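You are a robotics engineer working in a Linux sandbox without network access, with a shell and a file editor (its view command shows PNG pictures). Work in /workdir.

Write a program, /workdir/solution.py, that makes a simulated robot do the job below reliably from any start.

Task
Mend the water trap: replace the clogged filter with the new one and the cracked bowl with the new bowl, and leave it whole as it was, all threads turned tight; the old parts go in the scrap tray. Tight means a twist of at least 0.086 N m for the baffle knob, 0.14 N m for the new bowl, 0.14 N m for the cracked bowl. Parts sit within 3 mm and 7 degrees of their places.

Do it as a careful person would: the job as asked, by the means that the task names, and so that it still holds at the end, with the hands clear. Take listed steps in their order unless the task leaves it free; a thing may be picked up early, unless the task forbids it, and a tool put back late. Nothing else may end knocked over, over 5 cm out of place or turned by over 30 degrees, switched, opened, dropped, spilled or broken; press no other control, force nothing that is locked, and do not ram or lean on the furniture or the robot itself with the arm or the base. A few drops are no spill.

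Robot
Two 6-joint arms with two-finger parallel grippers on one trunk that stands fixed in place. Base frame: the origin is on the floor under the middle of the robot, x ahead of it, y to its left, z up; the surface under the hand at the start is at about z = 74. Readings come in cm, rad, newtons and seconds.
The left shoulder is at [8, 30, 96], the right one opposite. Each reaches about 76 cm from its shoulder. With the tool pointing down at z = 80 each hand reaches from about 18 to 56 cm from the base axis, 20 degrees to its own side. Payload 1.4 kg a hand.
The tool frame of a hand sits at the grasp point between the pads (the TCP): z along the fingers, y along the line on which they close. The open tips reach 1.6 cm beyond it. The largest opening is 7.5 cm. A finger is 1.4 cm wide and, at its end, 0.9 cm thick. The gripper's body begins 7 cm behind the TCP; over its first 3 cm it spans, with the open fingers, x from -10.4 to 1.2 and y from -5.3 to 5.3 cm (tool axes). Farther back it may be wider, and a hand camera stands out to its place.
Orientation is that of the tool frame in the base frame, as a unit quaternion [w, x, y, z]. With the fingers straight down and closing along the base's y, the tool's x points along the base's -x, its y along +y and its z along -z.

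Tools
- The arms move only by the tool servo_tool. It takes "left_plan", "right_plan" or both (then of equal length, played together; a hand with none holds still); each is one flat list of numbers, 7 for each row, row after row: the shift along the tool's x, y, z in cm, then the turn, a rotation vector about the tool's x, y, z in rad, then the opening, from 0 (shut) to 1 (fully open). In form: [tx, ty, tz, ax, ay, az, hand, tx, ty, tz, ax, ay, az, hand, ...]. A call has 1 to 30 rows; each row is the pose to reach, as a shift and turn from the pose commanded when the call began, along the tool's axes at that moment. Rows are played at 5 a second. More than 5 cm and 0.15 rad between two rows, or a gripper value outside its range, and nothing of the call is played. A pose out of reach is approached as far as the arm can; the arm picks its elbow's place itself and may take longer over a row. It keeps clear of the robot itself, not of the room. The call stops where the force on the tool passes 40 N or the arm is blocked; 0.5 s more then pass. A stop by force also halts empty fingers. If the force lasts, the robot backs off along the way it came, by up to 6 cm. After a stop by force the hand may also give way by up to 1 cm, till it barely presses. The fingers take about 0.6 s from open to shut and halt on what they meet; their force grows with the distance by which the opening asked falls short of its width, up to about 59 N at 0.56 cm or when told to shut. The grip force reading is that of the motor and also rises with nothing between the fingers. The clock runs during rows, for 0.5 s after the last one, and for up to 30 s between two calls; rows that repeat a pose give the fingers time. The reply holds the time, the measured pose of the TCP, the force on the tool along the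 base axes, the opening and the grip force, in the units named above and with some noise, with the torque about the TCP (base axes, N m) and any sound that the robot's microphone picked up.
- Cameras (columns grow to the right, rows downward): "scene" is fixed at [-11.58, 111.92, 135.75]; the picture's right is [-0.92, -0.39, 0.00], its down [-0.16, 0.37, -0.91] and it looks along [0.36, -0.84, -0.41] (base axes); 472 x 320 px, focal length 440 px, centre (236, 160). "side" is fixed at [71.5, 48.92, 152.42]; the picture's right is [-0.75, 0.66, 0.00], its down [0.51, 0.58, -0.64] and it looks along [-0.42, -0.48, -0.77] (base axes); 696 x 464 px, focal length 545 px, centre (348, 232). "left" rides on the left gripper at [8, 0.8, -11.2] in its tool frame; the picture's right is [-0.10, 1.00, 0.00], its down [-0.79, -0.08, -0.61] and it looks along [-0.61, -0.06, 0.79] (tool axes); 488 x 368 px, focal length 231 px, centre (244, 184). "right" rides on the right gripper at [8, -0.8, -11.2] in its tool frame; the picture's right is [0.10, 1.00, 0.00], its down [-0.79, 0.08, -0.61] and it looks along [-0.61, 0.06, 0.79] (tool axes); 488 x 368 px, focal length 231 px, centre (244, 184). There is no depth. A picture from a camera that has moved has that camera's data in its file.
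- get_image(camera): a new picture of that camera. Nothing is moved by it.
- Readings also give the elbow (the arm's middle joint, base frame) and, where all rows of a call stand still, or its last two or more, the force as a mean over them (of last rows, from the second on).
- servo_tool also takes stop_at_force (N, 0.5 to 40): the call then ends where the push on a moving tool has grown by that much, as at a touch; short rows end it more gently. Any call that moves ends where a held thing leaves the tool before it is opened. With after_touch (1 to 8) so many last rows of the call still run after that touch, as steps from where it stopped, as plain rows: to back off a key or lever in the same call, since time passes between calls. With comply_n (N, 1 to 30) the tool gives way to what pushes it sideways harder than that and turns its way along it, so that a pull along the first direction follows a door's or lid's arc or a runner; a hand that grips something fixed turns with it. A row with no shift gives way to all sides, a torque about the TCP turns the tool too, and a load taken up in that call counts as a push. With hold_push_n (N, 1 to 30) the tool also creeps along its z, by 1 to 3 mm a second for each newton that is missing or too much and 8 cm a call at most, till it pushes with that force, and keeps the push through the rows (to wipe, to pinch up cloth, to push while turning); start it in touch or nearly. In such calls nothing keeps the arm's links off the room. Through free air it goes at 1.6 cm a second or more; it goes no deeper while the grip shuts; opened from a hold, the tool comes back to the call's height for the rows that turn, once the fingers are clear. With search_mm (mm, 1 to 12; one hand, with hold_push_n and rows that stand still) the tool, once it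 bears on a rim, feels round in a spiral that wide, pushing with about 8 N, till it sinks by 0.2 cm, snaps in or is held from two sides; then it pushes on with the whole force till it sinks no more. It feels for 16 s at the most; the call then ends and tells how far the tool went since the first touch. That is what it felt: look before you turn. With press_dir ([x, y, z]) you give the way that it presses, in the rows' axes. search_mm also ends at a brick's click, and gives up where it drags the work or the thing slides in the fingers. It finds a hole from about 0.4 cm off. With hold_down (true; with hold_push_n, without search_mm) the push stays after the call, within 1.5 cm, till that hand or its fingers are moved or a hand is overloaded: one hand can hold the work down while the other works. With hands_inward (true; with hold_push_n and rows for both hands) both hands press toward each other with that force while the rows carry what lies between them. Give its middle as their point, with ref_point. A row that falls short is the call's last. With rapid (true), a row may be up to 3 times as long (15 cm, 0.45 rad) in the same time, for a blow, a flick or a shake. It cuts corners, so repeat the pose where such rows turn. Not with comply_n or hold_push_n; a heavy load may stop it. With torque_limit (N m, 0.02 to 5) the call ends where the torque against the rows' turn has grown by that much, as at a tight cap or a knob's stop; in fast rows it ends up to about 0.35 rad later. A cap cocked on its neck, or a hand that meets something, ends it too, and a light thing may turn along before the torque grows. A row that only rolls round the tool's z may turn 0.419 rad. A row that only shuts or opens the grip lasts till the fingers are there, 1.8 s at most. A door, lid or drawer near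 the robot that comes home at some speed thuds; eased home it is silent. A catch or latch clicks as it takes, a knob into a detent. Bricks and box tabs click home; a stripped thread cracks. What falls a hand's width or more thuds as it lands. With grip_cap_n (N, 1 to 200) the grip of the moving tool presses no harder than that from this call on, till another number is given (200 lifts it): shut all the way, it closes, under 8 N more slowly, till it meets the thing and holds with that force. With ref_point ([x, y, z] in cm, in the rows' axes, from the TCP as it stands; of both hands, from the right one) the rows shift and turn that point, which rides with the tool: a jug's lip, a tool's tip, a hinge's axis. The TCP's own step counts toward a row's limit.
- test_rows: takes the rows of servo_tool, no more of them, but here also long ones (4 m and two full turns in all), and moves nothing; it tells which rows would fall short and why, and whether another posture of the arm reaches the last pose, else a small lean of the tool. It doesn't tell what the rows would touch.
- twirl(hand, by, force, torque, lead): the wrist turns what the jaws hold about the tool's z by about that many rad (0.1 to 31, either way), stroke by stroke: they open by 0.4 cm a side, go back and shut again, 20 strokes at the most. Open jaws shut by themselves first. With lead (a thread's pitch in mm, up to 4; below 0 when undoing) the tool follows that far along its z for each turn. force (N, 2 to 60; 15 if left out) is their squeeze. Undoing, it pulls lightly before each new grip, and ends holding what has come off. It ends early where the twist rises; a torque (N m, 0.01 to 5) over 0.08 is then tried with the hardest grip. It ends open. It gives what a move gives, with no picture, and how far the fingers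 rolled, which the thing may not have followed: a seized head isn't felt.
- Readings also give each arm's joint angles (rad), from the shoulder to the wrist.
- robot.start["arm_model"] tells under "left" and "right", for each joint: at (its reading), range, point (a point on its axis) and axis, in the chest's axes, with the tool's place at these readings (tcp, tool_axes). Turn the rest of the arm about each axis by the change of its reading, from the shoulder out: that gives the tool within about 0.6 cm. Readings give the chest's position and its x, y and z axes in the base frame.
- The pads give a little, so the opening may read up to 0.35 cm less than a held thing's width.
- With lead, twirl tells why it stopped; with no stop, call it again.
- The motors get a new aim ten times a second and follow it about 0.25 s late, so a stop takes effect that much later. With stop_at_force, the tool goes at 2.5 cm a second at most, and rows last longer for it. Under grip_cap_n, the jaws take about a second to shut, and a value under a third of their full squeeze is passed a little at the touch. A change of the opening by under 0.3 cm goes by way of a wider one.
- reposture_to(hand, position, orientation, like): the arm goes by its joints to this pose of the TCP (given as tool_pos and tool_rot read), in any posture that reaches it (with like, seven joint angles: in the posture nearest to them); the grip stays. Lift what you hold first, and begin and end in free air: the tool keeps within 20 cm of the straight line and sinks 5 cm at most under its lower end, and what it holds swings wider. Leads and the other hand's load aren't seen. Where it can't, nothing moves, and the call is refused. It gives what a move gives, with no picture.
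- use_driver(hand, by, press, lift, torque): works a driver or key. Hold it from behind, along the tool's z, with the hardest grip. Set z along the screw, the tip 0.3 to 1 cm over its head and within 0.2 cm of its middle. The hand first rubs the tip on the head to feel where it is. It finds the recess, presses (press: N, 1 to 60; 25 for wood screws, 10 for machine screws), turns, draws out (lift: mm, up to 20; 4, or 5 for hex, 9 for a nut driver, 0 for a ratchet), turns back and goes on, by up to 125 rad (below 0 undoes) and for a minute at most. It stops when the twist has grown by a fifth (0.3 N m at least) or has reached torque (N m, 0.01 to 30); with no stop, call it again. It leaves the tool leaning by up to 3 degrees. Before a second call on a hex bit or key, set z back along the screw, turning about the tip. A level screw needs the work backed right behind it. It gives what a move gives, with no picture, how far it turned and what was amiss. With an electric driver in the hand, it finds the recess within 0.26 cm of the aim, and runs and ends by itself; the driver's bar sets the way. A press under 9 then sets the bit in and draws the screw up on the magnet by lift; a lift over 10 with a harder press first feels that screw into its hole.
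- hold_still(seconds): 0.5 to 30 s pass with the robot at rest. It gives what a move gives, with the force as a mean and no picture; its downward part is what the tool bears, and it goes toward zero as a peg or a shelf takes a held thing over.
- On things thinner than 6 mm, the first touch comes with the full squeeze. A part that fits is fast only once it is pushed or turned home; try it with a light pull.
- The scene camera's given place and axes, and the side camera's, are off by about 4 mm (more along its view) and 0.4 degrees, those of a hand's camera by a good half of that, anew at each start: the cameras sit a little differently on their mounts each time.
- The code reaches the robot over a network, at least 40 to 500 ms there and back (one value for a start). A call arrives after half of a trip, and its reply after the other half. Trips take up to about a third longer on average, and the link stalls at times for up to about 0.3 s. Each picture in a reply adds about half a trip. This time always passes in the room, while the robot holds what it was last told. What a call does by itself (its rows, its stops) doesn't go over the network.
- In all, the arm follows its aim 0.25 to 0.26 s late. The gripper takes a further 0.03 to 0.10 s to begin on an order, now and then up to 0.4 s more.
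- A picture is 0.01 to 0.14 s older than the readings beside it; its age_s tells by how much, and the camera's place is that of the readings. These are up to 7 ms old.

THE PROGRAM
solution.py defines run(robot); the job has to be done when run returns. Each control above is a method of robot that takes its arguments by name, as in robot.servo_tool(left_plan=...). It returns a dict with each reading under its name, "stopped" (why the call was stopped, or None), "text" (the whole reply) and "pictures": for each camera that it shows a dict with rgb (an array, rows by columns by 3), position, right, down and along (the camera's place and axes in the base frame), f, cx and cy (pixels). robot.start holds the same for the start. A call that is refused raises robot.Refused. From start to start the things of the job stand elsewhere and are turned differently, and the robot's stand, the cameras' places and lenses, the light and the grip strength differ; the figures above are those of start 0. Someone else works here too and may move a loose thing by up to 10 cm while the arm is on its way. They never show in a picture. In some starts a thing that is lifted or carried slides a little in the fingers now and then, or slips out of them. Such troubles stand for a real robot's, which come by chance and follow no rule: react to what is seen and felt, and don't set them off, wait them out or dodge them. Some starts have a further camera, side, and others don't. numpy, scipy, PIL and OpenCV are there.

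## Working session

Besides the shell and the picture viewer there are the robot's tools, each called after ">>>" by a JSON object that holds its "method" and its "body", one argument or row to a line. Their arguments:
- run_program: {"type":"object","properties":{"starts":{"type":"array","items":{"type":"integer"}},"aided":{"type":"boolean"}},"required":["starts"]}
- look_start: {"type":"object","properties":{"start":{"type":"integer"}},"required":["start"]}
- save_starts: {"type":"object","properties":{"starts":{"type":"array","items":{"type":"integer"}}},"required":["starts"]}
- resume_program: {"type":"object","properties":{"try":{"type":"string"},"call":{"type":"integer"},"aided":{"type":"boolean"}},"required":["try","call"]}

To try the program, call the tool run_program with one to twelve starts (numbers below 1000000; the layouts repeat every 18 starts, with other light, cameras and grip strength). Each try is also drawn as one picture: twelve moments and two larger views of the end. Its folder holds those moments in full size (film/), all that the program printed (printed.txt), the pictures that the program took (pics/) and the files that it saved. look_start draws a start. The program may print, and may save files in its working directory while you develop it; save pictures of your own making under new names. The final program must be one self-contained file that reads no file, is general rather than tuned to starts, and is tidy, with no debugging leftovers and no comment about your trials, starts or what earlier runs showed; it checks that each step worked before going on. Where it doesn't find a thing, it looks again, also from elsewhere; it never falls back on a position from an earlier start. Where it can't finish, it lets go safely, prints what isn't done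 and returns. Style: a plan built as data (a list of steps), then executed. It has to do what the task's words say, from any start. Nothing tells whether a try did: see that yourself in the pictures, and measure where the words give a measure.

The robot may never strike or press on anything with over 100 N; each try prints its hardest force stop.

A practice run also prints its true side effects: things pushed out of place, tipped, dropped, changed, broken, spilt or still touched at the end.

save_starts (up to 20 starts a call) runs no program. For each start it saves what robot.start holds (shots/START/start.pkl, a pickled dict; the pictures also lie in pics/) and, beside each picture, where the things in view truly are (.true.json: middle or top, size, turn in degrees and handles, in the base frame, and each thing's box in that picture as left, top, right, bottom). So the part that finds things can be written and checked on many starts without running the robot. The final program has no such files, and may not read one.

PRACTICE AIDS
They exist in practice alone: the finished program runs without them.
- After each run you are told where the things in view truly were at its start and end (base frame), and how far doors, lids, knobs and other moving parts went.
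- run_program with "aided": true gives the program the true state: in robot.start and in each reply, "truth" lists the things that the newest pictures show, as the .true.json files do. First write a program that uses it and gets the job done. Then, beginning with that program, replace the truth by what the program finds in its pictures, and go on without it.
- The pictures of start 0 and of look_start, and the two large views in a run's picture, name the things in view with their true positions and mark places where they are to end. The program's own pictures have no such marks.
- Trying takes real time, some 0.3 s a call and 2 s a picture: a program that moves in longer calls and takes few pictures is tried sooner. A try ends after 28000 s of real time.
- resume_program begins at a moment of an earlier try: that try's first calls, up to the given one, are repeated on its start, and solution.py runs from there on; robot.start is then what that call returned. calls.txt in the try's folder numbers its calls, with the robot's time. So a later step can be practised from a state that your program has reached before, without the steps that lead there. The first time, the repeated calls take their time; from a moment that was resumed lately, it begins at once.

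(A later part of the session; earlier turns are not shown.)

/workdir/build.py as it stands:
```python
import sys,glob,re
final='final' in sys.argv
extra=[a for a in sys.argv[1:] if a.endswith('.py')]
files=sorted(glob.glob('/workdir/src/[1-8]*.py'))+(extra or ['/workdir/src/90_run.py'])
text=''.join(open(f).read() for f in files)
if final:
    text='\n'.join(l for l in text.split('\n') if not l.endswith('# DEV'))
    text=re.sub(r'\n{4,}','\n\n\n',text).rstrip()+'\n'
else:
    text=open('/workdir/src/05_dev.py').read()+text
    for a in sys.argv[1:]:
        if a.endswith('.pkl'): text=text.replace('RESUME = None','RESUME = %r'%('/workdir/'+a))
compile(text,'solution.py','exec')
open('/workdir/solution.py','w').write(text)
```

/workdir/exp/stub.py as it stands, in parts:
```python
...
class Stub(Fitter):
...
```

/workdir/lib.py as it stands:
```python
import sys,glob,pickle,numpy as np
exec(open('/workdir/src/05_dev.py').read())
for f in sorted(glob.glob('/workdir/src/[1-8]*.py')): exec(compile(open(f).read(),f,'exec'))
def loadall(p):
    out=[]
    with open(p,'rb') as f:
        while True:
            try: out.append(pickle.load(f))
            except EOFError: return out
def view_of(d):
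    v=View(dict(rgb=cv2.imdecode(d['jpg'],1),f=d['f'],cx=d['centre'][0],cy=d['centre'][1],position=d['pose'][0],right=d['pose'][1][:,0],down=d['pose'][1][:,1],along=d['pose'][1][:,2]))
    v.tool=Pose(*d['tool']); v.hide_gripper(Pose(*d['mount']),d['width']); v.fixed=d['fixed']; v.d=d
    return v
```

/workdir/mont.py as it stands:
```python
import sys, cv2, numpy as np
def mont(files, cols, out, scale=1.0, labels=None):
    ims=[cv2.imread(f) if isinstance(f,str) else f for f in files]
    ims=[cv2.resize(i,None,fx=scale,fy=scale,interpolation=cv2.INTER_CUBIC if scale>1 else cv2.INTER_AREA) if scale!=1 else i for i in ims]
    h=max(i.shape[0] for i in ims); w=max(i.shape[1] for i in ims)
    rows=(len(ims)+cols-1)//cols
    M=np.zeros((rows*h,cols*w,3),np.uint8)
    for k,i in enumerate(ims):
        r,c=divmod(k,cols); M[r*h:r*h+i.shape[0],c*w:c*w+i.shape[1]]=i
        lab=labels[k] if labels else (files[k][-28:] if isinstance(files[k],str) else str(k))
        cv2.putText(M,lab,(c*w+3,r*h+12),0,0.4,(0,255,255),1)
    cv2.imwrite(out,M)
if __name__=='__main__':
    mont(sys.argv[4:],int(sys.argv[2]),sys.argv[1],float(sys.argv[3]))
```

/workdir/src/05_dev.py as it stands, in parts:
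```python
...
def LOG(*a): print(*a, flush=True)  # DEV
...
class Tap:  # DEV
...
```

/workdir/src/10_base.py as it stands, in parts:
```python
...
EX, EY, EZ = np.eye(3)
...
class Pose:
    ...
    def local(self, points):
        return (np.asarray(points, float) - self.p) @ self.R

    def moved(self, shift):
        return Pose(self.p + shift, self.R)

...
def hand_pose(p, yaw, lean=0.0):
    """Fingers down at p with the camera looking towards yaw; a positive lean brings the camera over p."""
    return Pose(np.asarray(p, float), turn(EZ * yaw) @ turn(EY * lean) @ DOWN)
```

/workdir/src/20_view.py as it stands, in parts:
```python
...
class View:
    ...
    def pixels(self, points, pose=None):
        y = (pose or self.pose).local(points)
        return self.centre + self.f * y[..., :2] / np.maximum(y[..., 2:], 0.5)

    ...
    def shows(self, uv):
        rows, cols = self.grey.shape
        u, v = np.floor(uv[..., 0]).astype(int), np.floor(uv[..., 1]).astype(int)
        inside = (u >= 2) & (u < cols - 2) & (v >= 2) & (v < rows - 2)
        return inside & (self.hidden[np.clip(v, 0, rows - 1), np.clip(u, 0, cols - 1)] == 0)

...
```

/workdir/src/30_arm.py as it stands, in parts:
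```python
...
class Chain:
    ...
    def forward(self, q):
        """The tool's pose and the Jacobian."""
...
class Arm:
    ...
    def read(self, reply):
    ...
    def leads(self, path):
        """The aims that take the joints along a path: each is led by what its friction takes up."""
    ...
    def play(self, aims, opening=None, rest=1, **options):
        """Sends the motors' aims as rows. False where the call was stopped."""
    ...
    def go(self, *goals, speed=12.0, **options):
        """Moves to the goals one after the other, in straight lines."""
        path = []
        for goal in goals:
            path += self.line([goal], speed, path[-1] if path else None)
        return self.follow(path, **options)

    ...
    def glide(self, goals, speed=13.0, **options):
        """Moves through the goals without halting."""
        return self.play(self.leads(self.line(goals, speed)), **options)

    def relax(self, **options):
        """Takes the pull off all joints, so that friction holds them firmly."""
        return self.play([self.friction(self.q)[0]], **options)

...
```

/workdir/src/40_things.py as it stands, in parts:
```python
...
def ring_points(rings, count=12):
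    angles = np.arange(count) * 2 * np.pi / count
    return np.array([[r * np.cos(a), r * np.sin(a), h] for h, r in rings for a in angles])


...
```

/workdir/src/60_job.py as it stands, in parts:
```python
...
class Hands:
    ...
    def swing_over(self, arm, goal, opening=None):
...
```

View /workdir/runs/023_start3/film.png

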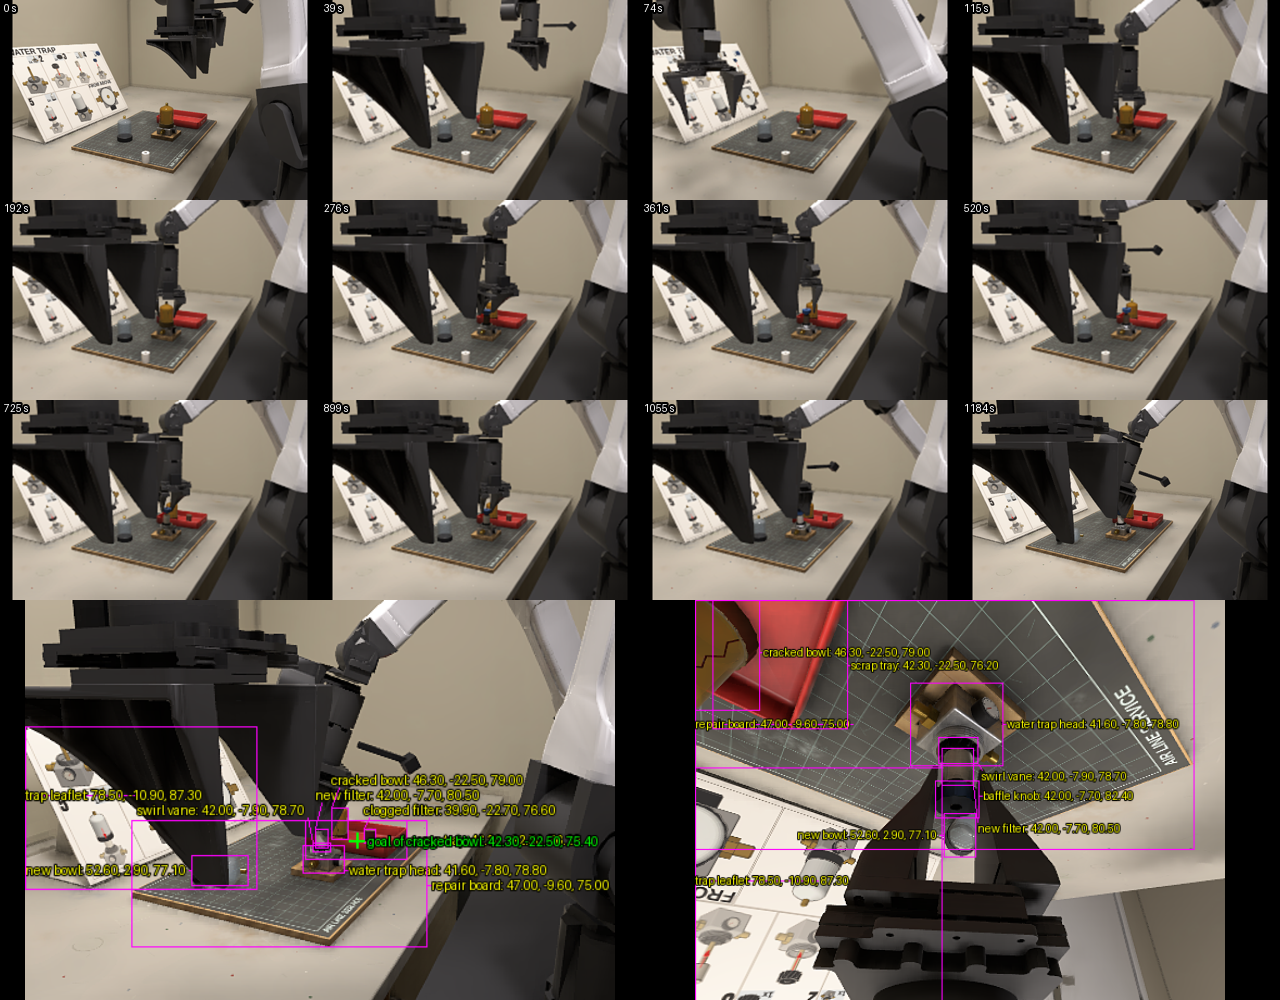

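```bash
cd /workdir && cat > exp/e13.py <<'EOF'

def probe(arm, tag):
    out = []
    for s in (1, -1):
        goal = arm.q + s * np.array([0.05, -0.06, 0.06, 0.06, 0.06, 0.1])
        path = [arm.q + (goal - arm.q) * k / 6 for k in range(1, 7)]
        arm.play(arm.leads(path), rest=2); out.append(arm.q - goal)
    LOG(tag, 'offset mrad', 500 * (out[0] + out[1]), 'split', 500 * (out[0] - out[1]))

def resync(arm):
    r = arm.reply; n = arm.name
    t0 = arm.robot.t; q0 = arm.q.copy()
    tool = arm.chain.forward(arm.q)[0]
    x, y, z, w = Rotation.from_matrix(tool.R).as_quat()
    r = arm.robot.reposture_to(hand=n, position=[float(v) for v in tool.p], orientation=[float(v) for v in (w, x, y, z)], like=r[n + '_joint angles'])
    arm.aim = arm.q.copy(); arm.read(r)
    LOG('reposture took %.1f' % (arm.robot.t - t0), 1000 * (arm.q - q0), r['text'][-300:])

def run(robot):
    robot = Tap(robot); job = Stub(robot); arm = job.arms[0]
    LOG('roll axis', arm.chain.tool.local(arm.chain.points[5]), arm.chain.axes[5] @ arm.chain.tool.R)
    home = hand_pose(np.array([38., 22, 92]) - arm.calibration.board, 0.0)
    job.swing_over(arm, home); probe(arm, 'clean')
    for mode in ('wait', 'reposture', 'wait', 'reposture'):
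        for opt in (dict(torque_limit=0.02), dict(stop_at_force=1.0)):
            arm.go(home); arm.relax()
            goals = [hand_pose(home.p, y) for y in np.linspace(0, -1.2, 12)[1:]] if 'torque_limit' in opt else [home.moved(np.array([5, 3, -5.0]))]
            ok = arm.glide(goals, **opt); q1 = arm.q.copy()
            arm.read(robot.hold_still(seconds=0.6))
            LOG(mode, opt, ok, 'moved while waiting', 1000 * (arm.q - q1))
            if not ok:
                arm.aim = arm.q.copy()
                if mode == 'reposture': resync(arm)
            probe(arm, mode)
            resync(arm); probe(arm, 'after reposture')
    r = arm.play([], rest=4); LOG(arm.reply['text'])
    LOG(robot.hold_still(seconds=1.0)['text'])
EOF
python3 build.py exp/stub.py exp/e13.py
```

```text
(no output)
```

>>> {"method": "run_program", "body": {
  "starts": [1],
  "aided": true
}}

```text
start 1: the program ran to its end; ended at 165 s after 79 calls; force stops 0; side effects: none; picture: runs/024_start1/film.png
truly, at the start (base frame, cm): new filter middle [22.4, 21.4, 76.2], turned 140.0 degrees; new bowl middle [42.8, 12.6, 78.6], turned -15.0 degrees; cracked bowl middle [30.5, 6.5, 81.6], turned -90.0 degrees; scrap tray top [31.0, -8.0, 75.4], turned -90.0 degrees; water trap head middle [30.0, 6.5, 78.7], turned -90.0 degrees; scrap tray middle [31.0, -8.0, 76.2], turned -90.0 degrees; repair board middle [35.5, 5.0, 75.0], turned -90.0 degrees; trap leaflet middle [63.8, 4.2, 87.3], turned -95.0 degrees
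truly, at the end (base frame, cm): new filter middle [22.4, 21.4, 76.2], turned 140.0 degrees; new bowl middle [42.8, 12.6, 78.6], turned -15.0 degrees; cracked bowl middle [30.5, 6.5, 81.6], turned -90.0 degrees; scrap tray top [31.0, -8.0, 75.4], turned -90.0 degrees; water trap head middle [30.0, 6.5, 78.7], turned -90.0 degrees; repair board middle [35.5, 5.0, 75.0], turned -90.0 degrees; scrap tray middle [31.0, -8.0, 76.2], turned -90.0 degrees; trap leaflet middle [63.8, 4.2, 87.3], turned -95.0 degrees
sture took 0.9 [0. 0. 0. 0. 0. 0.] rce: [-0.3, -0.9, -0.2]
right_ft_torque: [0.0, 0.0, 0.02]
right_width: 7.5
right_grasp_force: 0.0
right_joint angles: [0.733, 0.209, 0.0, 1.529, 1.401, 1.571, 0.714]
right_elbow: [11.82, -25.12, 121.83]
chest position: [0.01, 0.0, 96.0]
chest axes: [[1.0, 0.0, 0.0], [0.0, 1.0, 0.0], [0.0, 0.0, 1.0]]
reposture offset mrad [-0.71  6.73 -7.26  5.46 -0.65 -3.59] split [-0.63 -0.38  3.92 -3.29  2.82  2.48]
reposture took 0.9 [ 1.9  -1.77  0.38  1.18  2.06 -0.02] orce: [-0.8, 0.2, 0.1]
right_ft_torque: [-0.01, 0.0, 0.0]
right_width: 7.5
right_grasp_force: 0.0
right_joint angles: [0.733, 0.209, 0.0, 1.529, 1.401, 1.571, 0.714]
right_elbow: [11.82, -25.12, 121.83]
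chest position: [0.01, 0.0, 96.0]
chest axes: [[1.0, 0.0, 0.0], [0.0, 1.0, 0.0], [0.0, 0.0, 1.0]]
after reposture offset mrad [ 1.3   1.23 -1.69  1.12  0.36  0.03] split [ 1.47 -4.22  3.74 -2.    3.27  5.12]
t: 163.2
left_tool_pos: [38.12, 21.76, 92.01]
left_tool_rot: [-0.006, 0.004, 1.0, -0.001]
left_ft_force: [-4.9, 0.5, -1.2]
left_mean force: [-4.25, 0.16, -0.86]
left_ft_torque: [0.06, 0.0, 0.04]
left_width: 7.49
left_grasp_force: 0.1
left_joint angles: [0.222, 0.421, 0.0, 1.552, 1.178, 1.566, 0.211]
left_elbow: [18.51, 27.05, 119.83]
right_tool_pos: [25.9, -8.24, 99.62]
right_tool_rot: [0.0, -0.01, 1.0, 0.001]
right_ft_force: [0.0, -0.2, 0.4]
right_mean force: [0.0, 0.01, 0.06]
right_ft_torque: [-0.03, -0.04, 0.0]
right_width: 7.5
right_grasp_force: 0.1
right_joint angles: [0.733, 0.209, 0.0, 1.529, 1.401, 1.571, 0.714]
right_elbow: [11.82, -25.12, 121.83]
left joints allow a turn about the tool's z of: [2.269, -1.92]
chest position: [0.01, 0.0, 96.0]
chest axes: [[1.0, 0.0, 0.0], [0.0, 1.0, 0.0], [0.0, 0.0, 1.0]]
t: 164.8
left_tool_pos: [38.14, 21.76, 92.02]
left_tool_rot: [-0.005, 0.004, 1.0, -0.002]
left_ft_force: [-4.6, 0.1, -0.8]
left_mean force: [-4.21, 0.34, -0.72]
left_ft_torque: [0.06, 0.05, 0.07]
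left_width: 7.49
left_grasp_force: 0.1
left_joint angles: [0.22, 0.422, 0.0, 1.552, 1.178, 1.566, 0.211]
left_elbow: [18.51, 27.05, 119.83]
right_tool_pos: [25.9, -8.24, 99.62]
right_tool_rot: [0.0, -0.01, 1.0, 0.001]
right_ft_force: [0.1, 0.0, 0.7]
right_mean force: [-0.12, 0.11, -0.17]
right_ft_torque: [-0.01, 0.02, -0.01]
right_width: 7.5
right_grasp_force: 0.0
right_joint angles: [0.733, 0.209, 0.0, 1.529, 1.401, 1.571, 0.714]
right_elbow: [11.82, -25.12, 121.83]
chest position: [0.01, 0.0, 96.0]
chest axes: [[1.0, 0.0, 0.0], [0.0, 1.0, 0.0], [0.0, 0.0, 1.0]]
```

```bash
cd /workdir && grep -E 'offset|roll axis|waiting|reposture took|servo_tool' runs/024_start1/printed.txt | cut -c1-170
```

```text
roll axis [ -4.4   -0.   -13.09] [ 0.  0. -1.]
clean offset mrad [-1.57  0.96 -0.15  0.67  0.01  0.97] split [-2.92 -1.08  0.79  2.88  0.21 -1.05]
wait {'torque_limit': 0.02} True moved while waiting [ 0.07  0.15  0.22  0.09 -0.05  0.02]
wait offset mrad [-1.38 -0.7   4.15 -1.56 -1.57 -2.57] split [-4.72  1.46 -6.83  6.29 -0.43 -1.61]
reposture took 0.8 [ 1.17 -0.41 -0.76  1.6   1.49  1.86]  [-0.5, -0.7, -0.6]
after reposture offset mrad [ 0.89 -4.73  2.05  0.22 -0.69  0.06] split [-0.23  3.57 -3.32 -0.4   1.31 -0.89]
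   [15 servo_tool t=34] stopped in row 1 (left hand): the force on the tool changed by as much as was asked; the commanded pose now lies on the row's line, as far along a
wait {'stop_at_force': 1.0} False moved while waiting [-1.36  0.17 -0.46  1.43 -0.33  0.11]
wait offset mrad [-2.69 -7.08 -0.75  2.81  2.59 -1.54] split [-2.95 -2.75  3.53 -2.16  0.26 -0.66]
reposture took 0.8 [ 1.63 -1.23 -0.03  1.38  2.2  -0.02] rce: [0.7, -0.7, 0.4]
after reposture offset mrad [-2.12  1.71 -0.92  2.32 -3.45 -3.51] split [-0.26  0.23 -3.53  1.1   1.18 -0.7 ]
reposture {'torque_limit': 0.02} True moved while waiting [ 0.28 -0.07  0.1   0.15 -0.14  0.05]
reposture offset mrad [ 0.21 -2.93  1.12  1.68 -2.65 -2.02] split [-1.21 -1.4   2.21 -0.87 -1.44  3.01]
reposture took 0.9 [ 1.83 -1.28  0.25  0.69  2.02 -0.05] e: [0.7, -0.1, -0.3]
after reposture offset mrad [ 2.18  0.29 -0.42  1.14  2.73  2.98] split [-0.65 -0.05 -0.89  1.12 -0.45  4.01]
   [33 servo_tool t=73] stopped in row 1 (left hand): the force on the tool changed by as much as was asked; the commanded pose now lies on the row's line, as far along a
reposture {'stop_at_force': 1.0} False moved while waiting [0. 0. 0. 0. 0. 0.]
reposture took 0.9 [ 0.22  0.02 -0.04 -0.05 -0.11  0.03] : [-0.3, -0.2, -0.9]
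reposture offset mrad [ 1.77  0.16  3.39 -3.72 -1.14  0.04] split [-2.99 -3.39  3.93 -0.73  0.25 -3.05]
reposture took 0.9 [ 2.1  -0.67 -0.53  2.01  1.92  0.02] orce: [0.1, -0.2, 0.1]
after reposture offset mrad [-0.27  1.31 -2.38  0.36 -0.85 -3.55] split [-1.16 -0.51  0.64  2.02  0.08  0.42]
wait {'torque_limit': 0.02} True moved while waiting [ 0.28  0.17  0.17  0.04 -0.16  0.03]
wait offset mrad [ 1.25 -0.92  0.43  2.34 -1.65  0.57] split [-2.09  0.9  -0.57  0.53 -0.42  2.43]
reposture took 0.9 [ 1.26 -1.09 -0.09  1.23  1.32 -0.17] rce: [-0.2, 0.7, 0.0]
after reposture offset mrad [ 0.01  1.46  1.7  -3.37  0.05  1.01] split [-2.98 -1.34 -1.    0.72  1.01  1.03]
   [52 servo_tool t=112] stopped in row 1 (left hand): the force on the tool changed by as much as was asked; the commanded pose now lies on the row's line, as far along 
wait {'stop_at_force': 1.0} False moved while waiting [ 0.23 -0.44 -0.38  0.75 -0.15 -1.99]
wait offset mrad [ -4.2    3.29 -11.4    6.87   0.86  -0.46] split [-0.1  -3.44  3.2   0.31  2.32  2.46]
reposture took 0.9 [ 1.81 -1.09 -0.31  0.92  2.13 -0.07] ce: [0.1, -0.1, 0.0]
after reposture offset mrad [-0.07  2.47 -3.09  2.96 -0.97  0.01] split [-1.94  0.58  0.96 -4.28  0.47 -3.14]
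reposture {'torque_limit': 0.02} True moved while waiting [ 0.21  0.01 -0.04 -0.05 -0.11  0.01]
reposture offset mrad [ 1.52  2.61 -0.22 -1.29 -0.01  0.96] split [-1.12  3.74 -3.58  2.21  0.74  2.08]
reposture took 0.9 [ 1.59 -0.74 -0.29  1.54  2.2   1.9 ] ce: [-1.0, 0.4, 0.7]
after reposture offset mrad [ 1.2   4.78 -0.54 -0.41 -1.11  1.6 ] split [ 0.02  2.52 -2.92  3.66 -0.61  3.57]
   [70 servo_tool t=150] stopped in row 2 (left hand): the force on the tool changed by as much as was asked; the commanded pose now lies on the row's line, as far along 
reposture {'stop_at_force': 1.0} False moved while waiting [0. 0. 0. 0. 0. 0.]
reposture took 0.9 [0. 0. 0. 0. 0. 0.] rce: [-0.3, -0.9, -0.2]
reposture offset mrad [-0.71  6.73 -7.26  5.46 -0.65 -3.59] split [-0.63 -0.38  3.92 -3.29  2.82  2.48]
reposture took 0.9 [ 1.9  -1.77  0.38  1.18  2.06 -0.02] orce: [-0.8, 0.2, 0.1]
after reposture offset mrad [ 1.3   1.23 -1.69  1.12  0.36  0.03] split [ 1.47 -4.22  3.74 -2.    3.27  5.12]
```

```bash
cd /workdir && for s in 1 3; do grep -v '^fix' runs/023_start$s/printed.txt | sed -n '/===== 6/,/screw knob/p' | cut -c1-150; done; python3 - <<'EOF'
from lib import *
V=loadall('runs/023_start1/views.pkl')
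seen={}
for v in V:
    for t in v['truth']:
        if 'centre' in t: seen[t['name']]=t
for k,t in seen.items(): print(k,t['size'],t['foot_top_z'])
C=loadall('runs/023_start1/calls.pkl')
for n,name,k,r in C:
    if 300<n<326 and len(k.get('left_plan',[]))>30: print(n,r['left_ft_force'],r['left_ft_torque'],r['left_joint angles'][6])
EOF
```

```text
===== 6 ('mount', 'new filter')
SAVED 6 at call 189 t=527 cpu 48
choose new filter 4.26 ('left', array([-12.94,  16.67,   2.2 ]), array([-0.26, -0.45, -0.85]), array([-5. ,  1.5,  4.2]))
travel left [-12.94  16.67   6.7 ] lift 4 short 0.00
   TRUE new filter [-13.1  16.4   0. ] 0 140.0
   TRUE new filter [-13.1  16.4   0. ] 0 140.0
   gripped new filter 1.78 [-0.01 -0.15 -0.15]
   TRUE new filter [-13.2  16.4   0. ] 0 139.0
travel left [-4.92  1.77 10.78] lift 2 short 0.00
   held err [ 0.01  0.07 -0.14] 3 1.78
     miss [-0.14 -0.08] above 0.24
     miss [-0.05 -0.13] above 0.31
     miss [-0.03 -0.08] above 0.36
     miss [ 0.01 -0.06] above 0.40
     miss [ 0.02 -0.04] above 0.43
     miss [0.02 0.01] above 0.40
     dipped [-0.1   0.02 -0.42]
     down [-0.03 -0.06  4.65]
   TRUE new filter [-5.   1.5  4.2] 0 136.0
===== 7 ('mount', 'baffle knob')
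SAVED 7 at call 218 t=577 cpu 54
choose baffle knob 5.88 ('left', array([-0.88, 12.32,  1.93]), array([-0.37, -0.37, -0.85]), array([-5. ,  1.5,  7.2]))
travel left [-0.88 12.32  5.93] lift 1 short 0.00
   TRUE baffle knob [-1.1 12.1  0. ] 0 -164.0
   TRUE baffle knob [-1.1 12.1  0. ] 0 -164.0
   gripped baffle knob 2.55 [-0.    0.15  0.14]
   TRUE baffle knob [-1. 12.  0.] 0 -164.0
travel left [-4.81  1.82 13.25] lift 1 short 0.00
   held err [ 0.02  0.05 -0.07] 1 2.49
     miss [-0.06 -0.05] above 0.45
     miss [ 0.11 -0.05] above 0.51
     miss [ 0.05 -0.03] above 0.51
     miss [ 0.01 -0.01] above 0.51
     miss [ 0.01 -0.01] above 0.50
     dipped [-0.1   0.05 -0.2 ]
   TRUE baffle knob [-5.   1.5  7.2] 0 -138.0
===== screw knob True
===== 6 ('mount', 'new filter')
SAVED 6 at call 190 t=585 cpu 49
choose new filter 5.22 ('right', array([-7.77, 19.36,  2.2 ]), array([ 0.45, -0.26, -0.85]), array([-5. ,  1.5,  4.2]))
travel right [-7.77 19.36  6.7 ] lift 4 short 0.00
   TRUE new filter [-7.5 19.2  0. ] 0 -107.0
   TRUE new filter [-7.5 19.2  0. ] 0 -107.0
   gripped new filter 1.78 [-0.22 -0.18 -0.2 ]
   TRUE new filter [-7.6 19.   0. ] 1 -106.0
travel right [-5.    1.58 10.84] lift 2 short 0.00
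   held err [0.05 0.01 0.05] 1 1.78
     miss [-0.09  0.02] above 0.53
     miss [-0.04  0.01] above 0.45
     miss [-0.09  0.  ] above 0.50
     miss [ 0.09 -0.06] above 0.34
     miss [ 0.1  -0.06] above 0.34
     miss [-0.02 -0.02] above 0.45
     dipped [ 0.03 -0.09 -0.26]
     down [ 0.07 -0.03  4.46]
   TRUE new filter [-4.9  1.5  4.2] 0 -106.0
===== 7 ('mount', 'baffle knob')
SAVED 7 at call 219 t=642 cpu 55
choose baffle knob 5.85 ('right', array([-9.92, 11.12,  1.93]), array([ 0.37, -0.37, -0.85]), array([-5. ,  1.5,  7.2]))
travel right [-9.92 11.12  5.93] lift 2 short 0.00
   TRUE baffle knob [-9.7 10.9  0. ] 0 95.0
   TRUE baffle knob [-9.7 10.9  0. ] 0 95.0
choose baffle knob 5.84 ('right', array([-9.92, 11.12,  1.93]), array([ 0.37, -0.37, -0.85]), array([-5. ,  1.5,  7.2]))
travel right [-9.92 11.12  5.93] lift 1 short 0.00
   TRUE baffle knob [-9.7 10.9  0. ] 0 95.0
   TRUE baffle knob [-9.7 10.9  0. ] 0 95.0
   gripped baffle knob 2.45 [-0.27  0.14  0.07]
   TRUE baffle knob [-9.6 10.9  0. ] 0 94.0
travel right [-5.09  1.67 13.33] lift 1 short 0.00
   held err [-0.09  0.07 -0.02] 1 2.45
     miss [-0.13  0.01] above 0.53
     miss [-0.02 -0.03] above 0.43
     miss [-0.04 -0.01] above 0.47
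     dipped [ 0.04 -0.02 -0.05]
   TRUE baffle knob [-4.9  1.5  7.2] 0 94.0
===== screw knob False
new filter [1.9, 1.9, 2.4] [79.2, 81.6]
new bowl [4.4, 4.3, 7.2] [75.0, 82.2]
cracked bowl [4.4, 4.3, 7.2] [75.4, 82.6]
repair board [40.0, 30.0, 2.1] [74.0, 76.1]
water trap head [7.6, 5.3, 7.5] [75.0, 82.5]
scrap tray [11.0, 15.0, 2.5] [75.0, 77.5]
trap leaflet [42.0, 19.3, 26.5] [74.0, 100.5]
swirl vane [2.6, 2.6, 1.2] [78.0, 79.2]
baffle knob [2.6, 2.6, 1.4] [81.6, 83.0]
clogged filter [1.9, 1.9, 2.4] [75.4, 77.8]
301 [0.5, -3.5, 0.9] [-0.04, 0.01, 0.05] -1.943
304 [3.0, -2.7, -0.8] [0.02, 0.06, -0.02] 1.41
305 [3.5, -2.4, -1.2] [0.02, 0.08, -0.03] 1.963
307 [-3.6, 1.9, -0.5] [-0.03, -0.02, 0.1] 1.66
308 [-2.7, 2.8, -0.2] [-0.03, -0.02, 0.03] 0.012
309 [0.6, -3.2, 0.7] [0.01, 0.03, 0.09] -1.951
312 [2.3, -2.3, -0.8] [0.01, 0.0, -0.03] 1.408
313 [4.3, -1.5, -1.2] [0.0, 0.01, -0.02] 1.963
315 [-3.4, 2.1, 0.3] [-0.06, 0.02, 0.05] 1.663
316 [-3.4, 3.2, 0.1] [-0.02, -0.07, 0.04] 0.01
317 [2.1, -4.0, -0.2] [0.02, 0.02, 0.06] -1.946
320 [2.7, -3.2, -0.6] [0.0, 0.06, -0.02] 1.41
321 [4.6, -1.6, -0.5] [-0.02, 0.06, -0.04] 1.958
323 [-3.8, 1.2, 0.1] [-0.08, -0.01, 0.07] 1.663
324 [-2.2, 2.6, 0.1] [0.05, -0.03, 0.08] 0.012
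325 [-2.6, 2.8, 1.4] [-0.07, -0.18, -0.08] -1.026
```

```bash
cd /workdir && python3 - <<'EOF'
from lib import *
from mont import mont
V=loadall('runs/023_start1/views.pkl')
print([(k,v['tag'],v['n']) for k,v in enumerate(V)][:70:3])
ims=[];lab=[]
for k in (2,8,12,13,18,20,22,23,33,39,40,42,45,47,49,51,54,56,58,60):
    ims.append(cv2.imdecode(V[k]['jpg'],1)[...,::-1].copy()); lab.append('%d tag %s'%(k,V[k]['tag']))
mont(ims,4,'view/a.png',0.8,lab)
EOF
```

```text
[(0, 0, 3), (3, 0, 9), (6, 0, 17), (9, 0, 23), (12, 1, 29), (15, 1, 45), (18, 2, 63), (21, 2, 71), (24, 3, 81), (27, 3, 97), (30, 3, 118), (33, 3, 139), (36, 4, 157), (39, 4, 165), (42, 5, 175), (45, 5, 184), (48, 6, 196), (51, 6, 205), (54, 6, 214), (57, 7, 224), (60, 7, 233), (63, 7, 243), (66, 7, 254), (69, 7, 278)]
```

View /workdir/view/a.png

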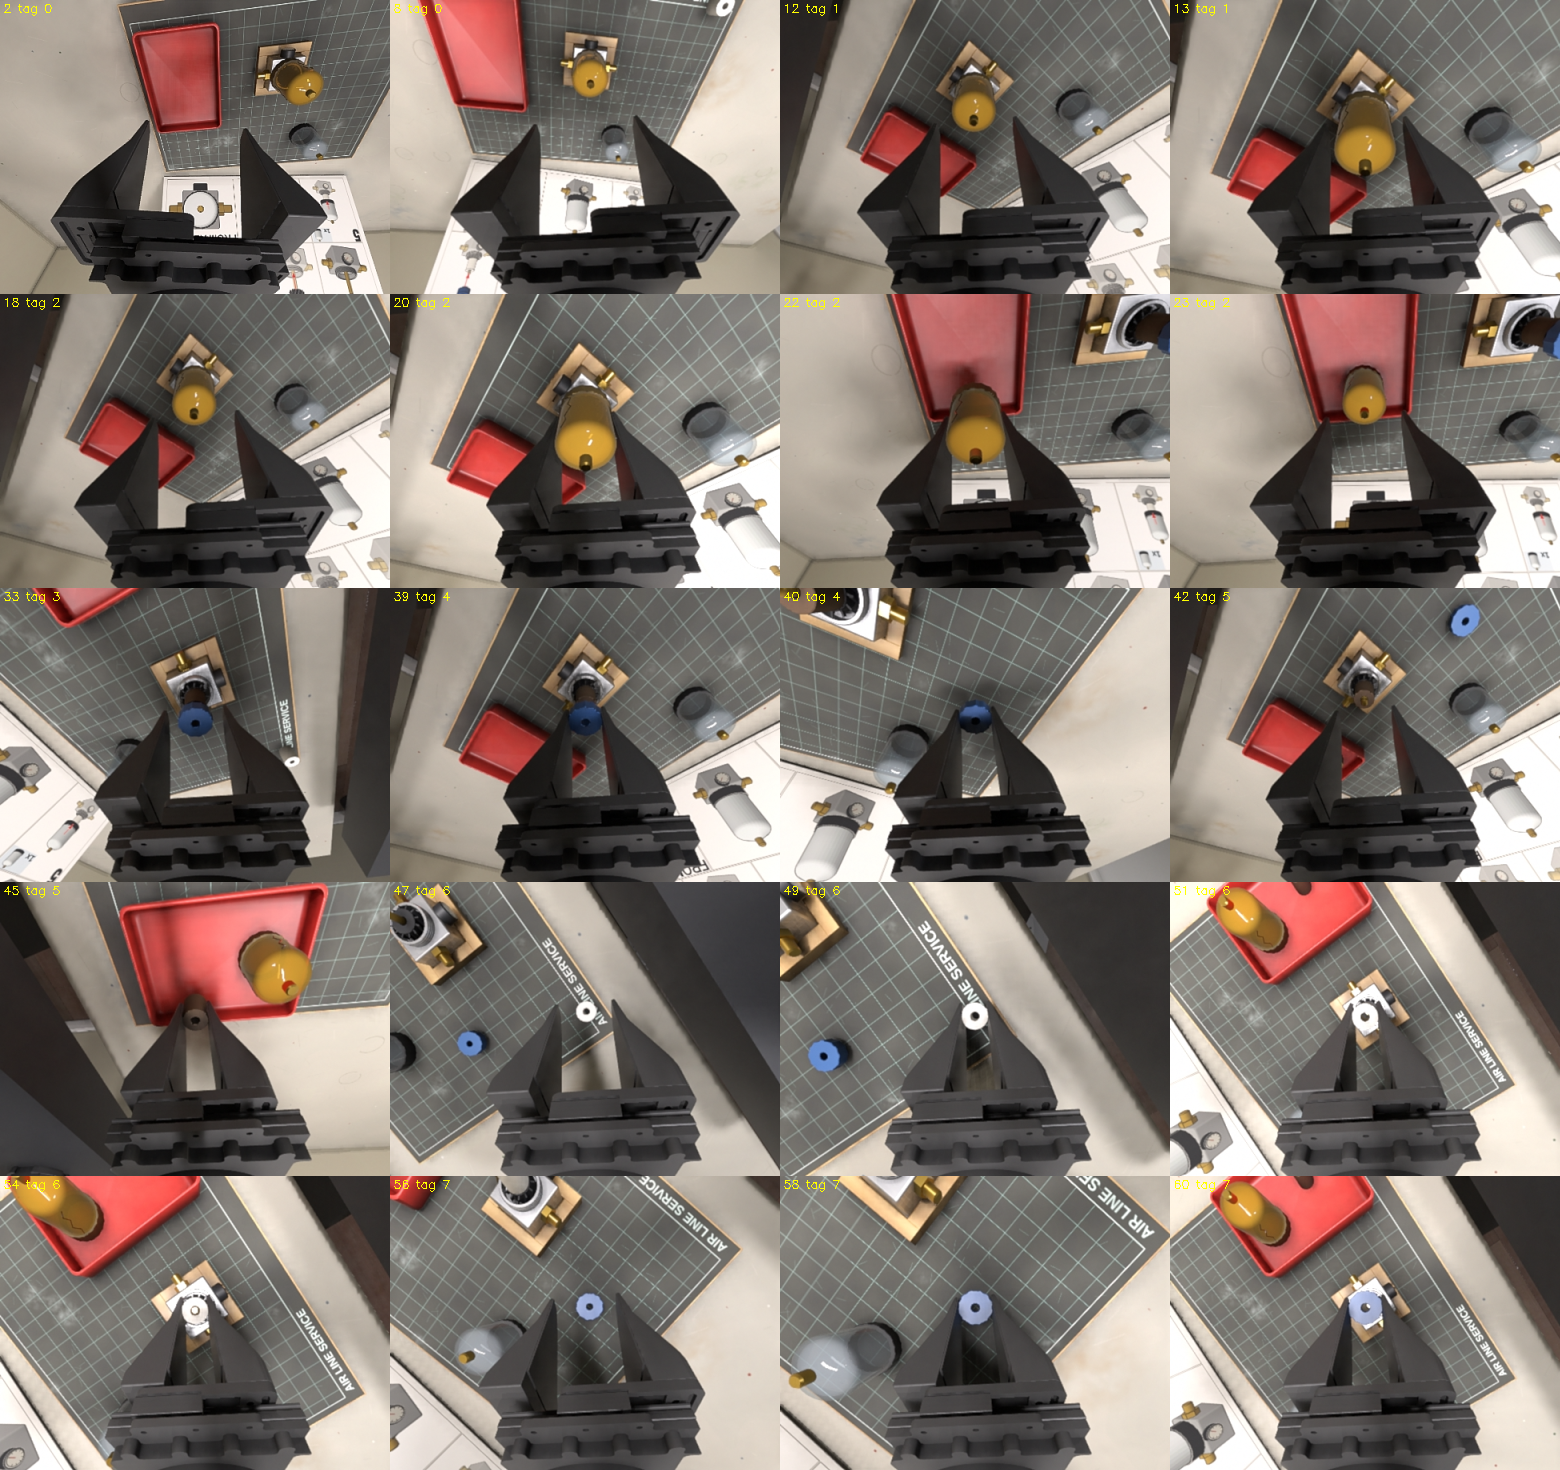

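```bash
cd /workdir && cat > t10.py <<'EOF'
from lib import *
from mont import mont
def crop(v,p,half=45,z=6):
    c=v.pixels(np.array(p,float)); x,y=int(c[0])-half,int(c[1])-half
    im=cv2.copyMakeBorder(v.rgb.astype(np.uint8)[...,::-1].copy(),200,200,200,200,0)[y+200:y+200+2*half,x+200:x+200+2*half]
    return cv2.resize(im,None,fx=z,fy=z,interpolation=cv2.INTER_CUBIC),np.array([x,y])
def dots(im,o,v,pts,col=(0,255,0),z=6):
    for u in v.pixels(pts): cv2.circle(im,tuple(int(a) for a in (u-o)*z),1,col,-1)
if __name__=='__main__':
    ims=[]
    for run,ks in (('023_start1',(23,46,47,56)),('023_start4',(24,25,46,47))):
        V=loadall('runs/%s/views.pkl'%run)
        for k in ks:
            v=view_of(V[k]); c=np.array([-5,1.5,0.])
            if not v.shows(v.pixels(c+EZ*3.5)): continue
            im,o=crop(v,c+EZ*4,50,5)
            dots(im,o,v,c+ring_points([(3.8,1.8),(4.2,1.3),(7.5,.3)],24),z=5); ims.append(im)
    mont(ims,3,'view/a.png')
EOF
python3 t10.py
```

```text
(no output)
```

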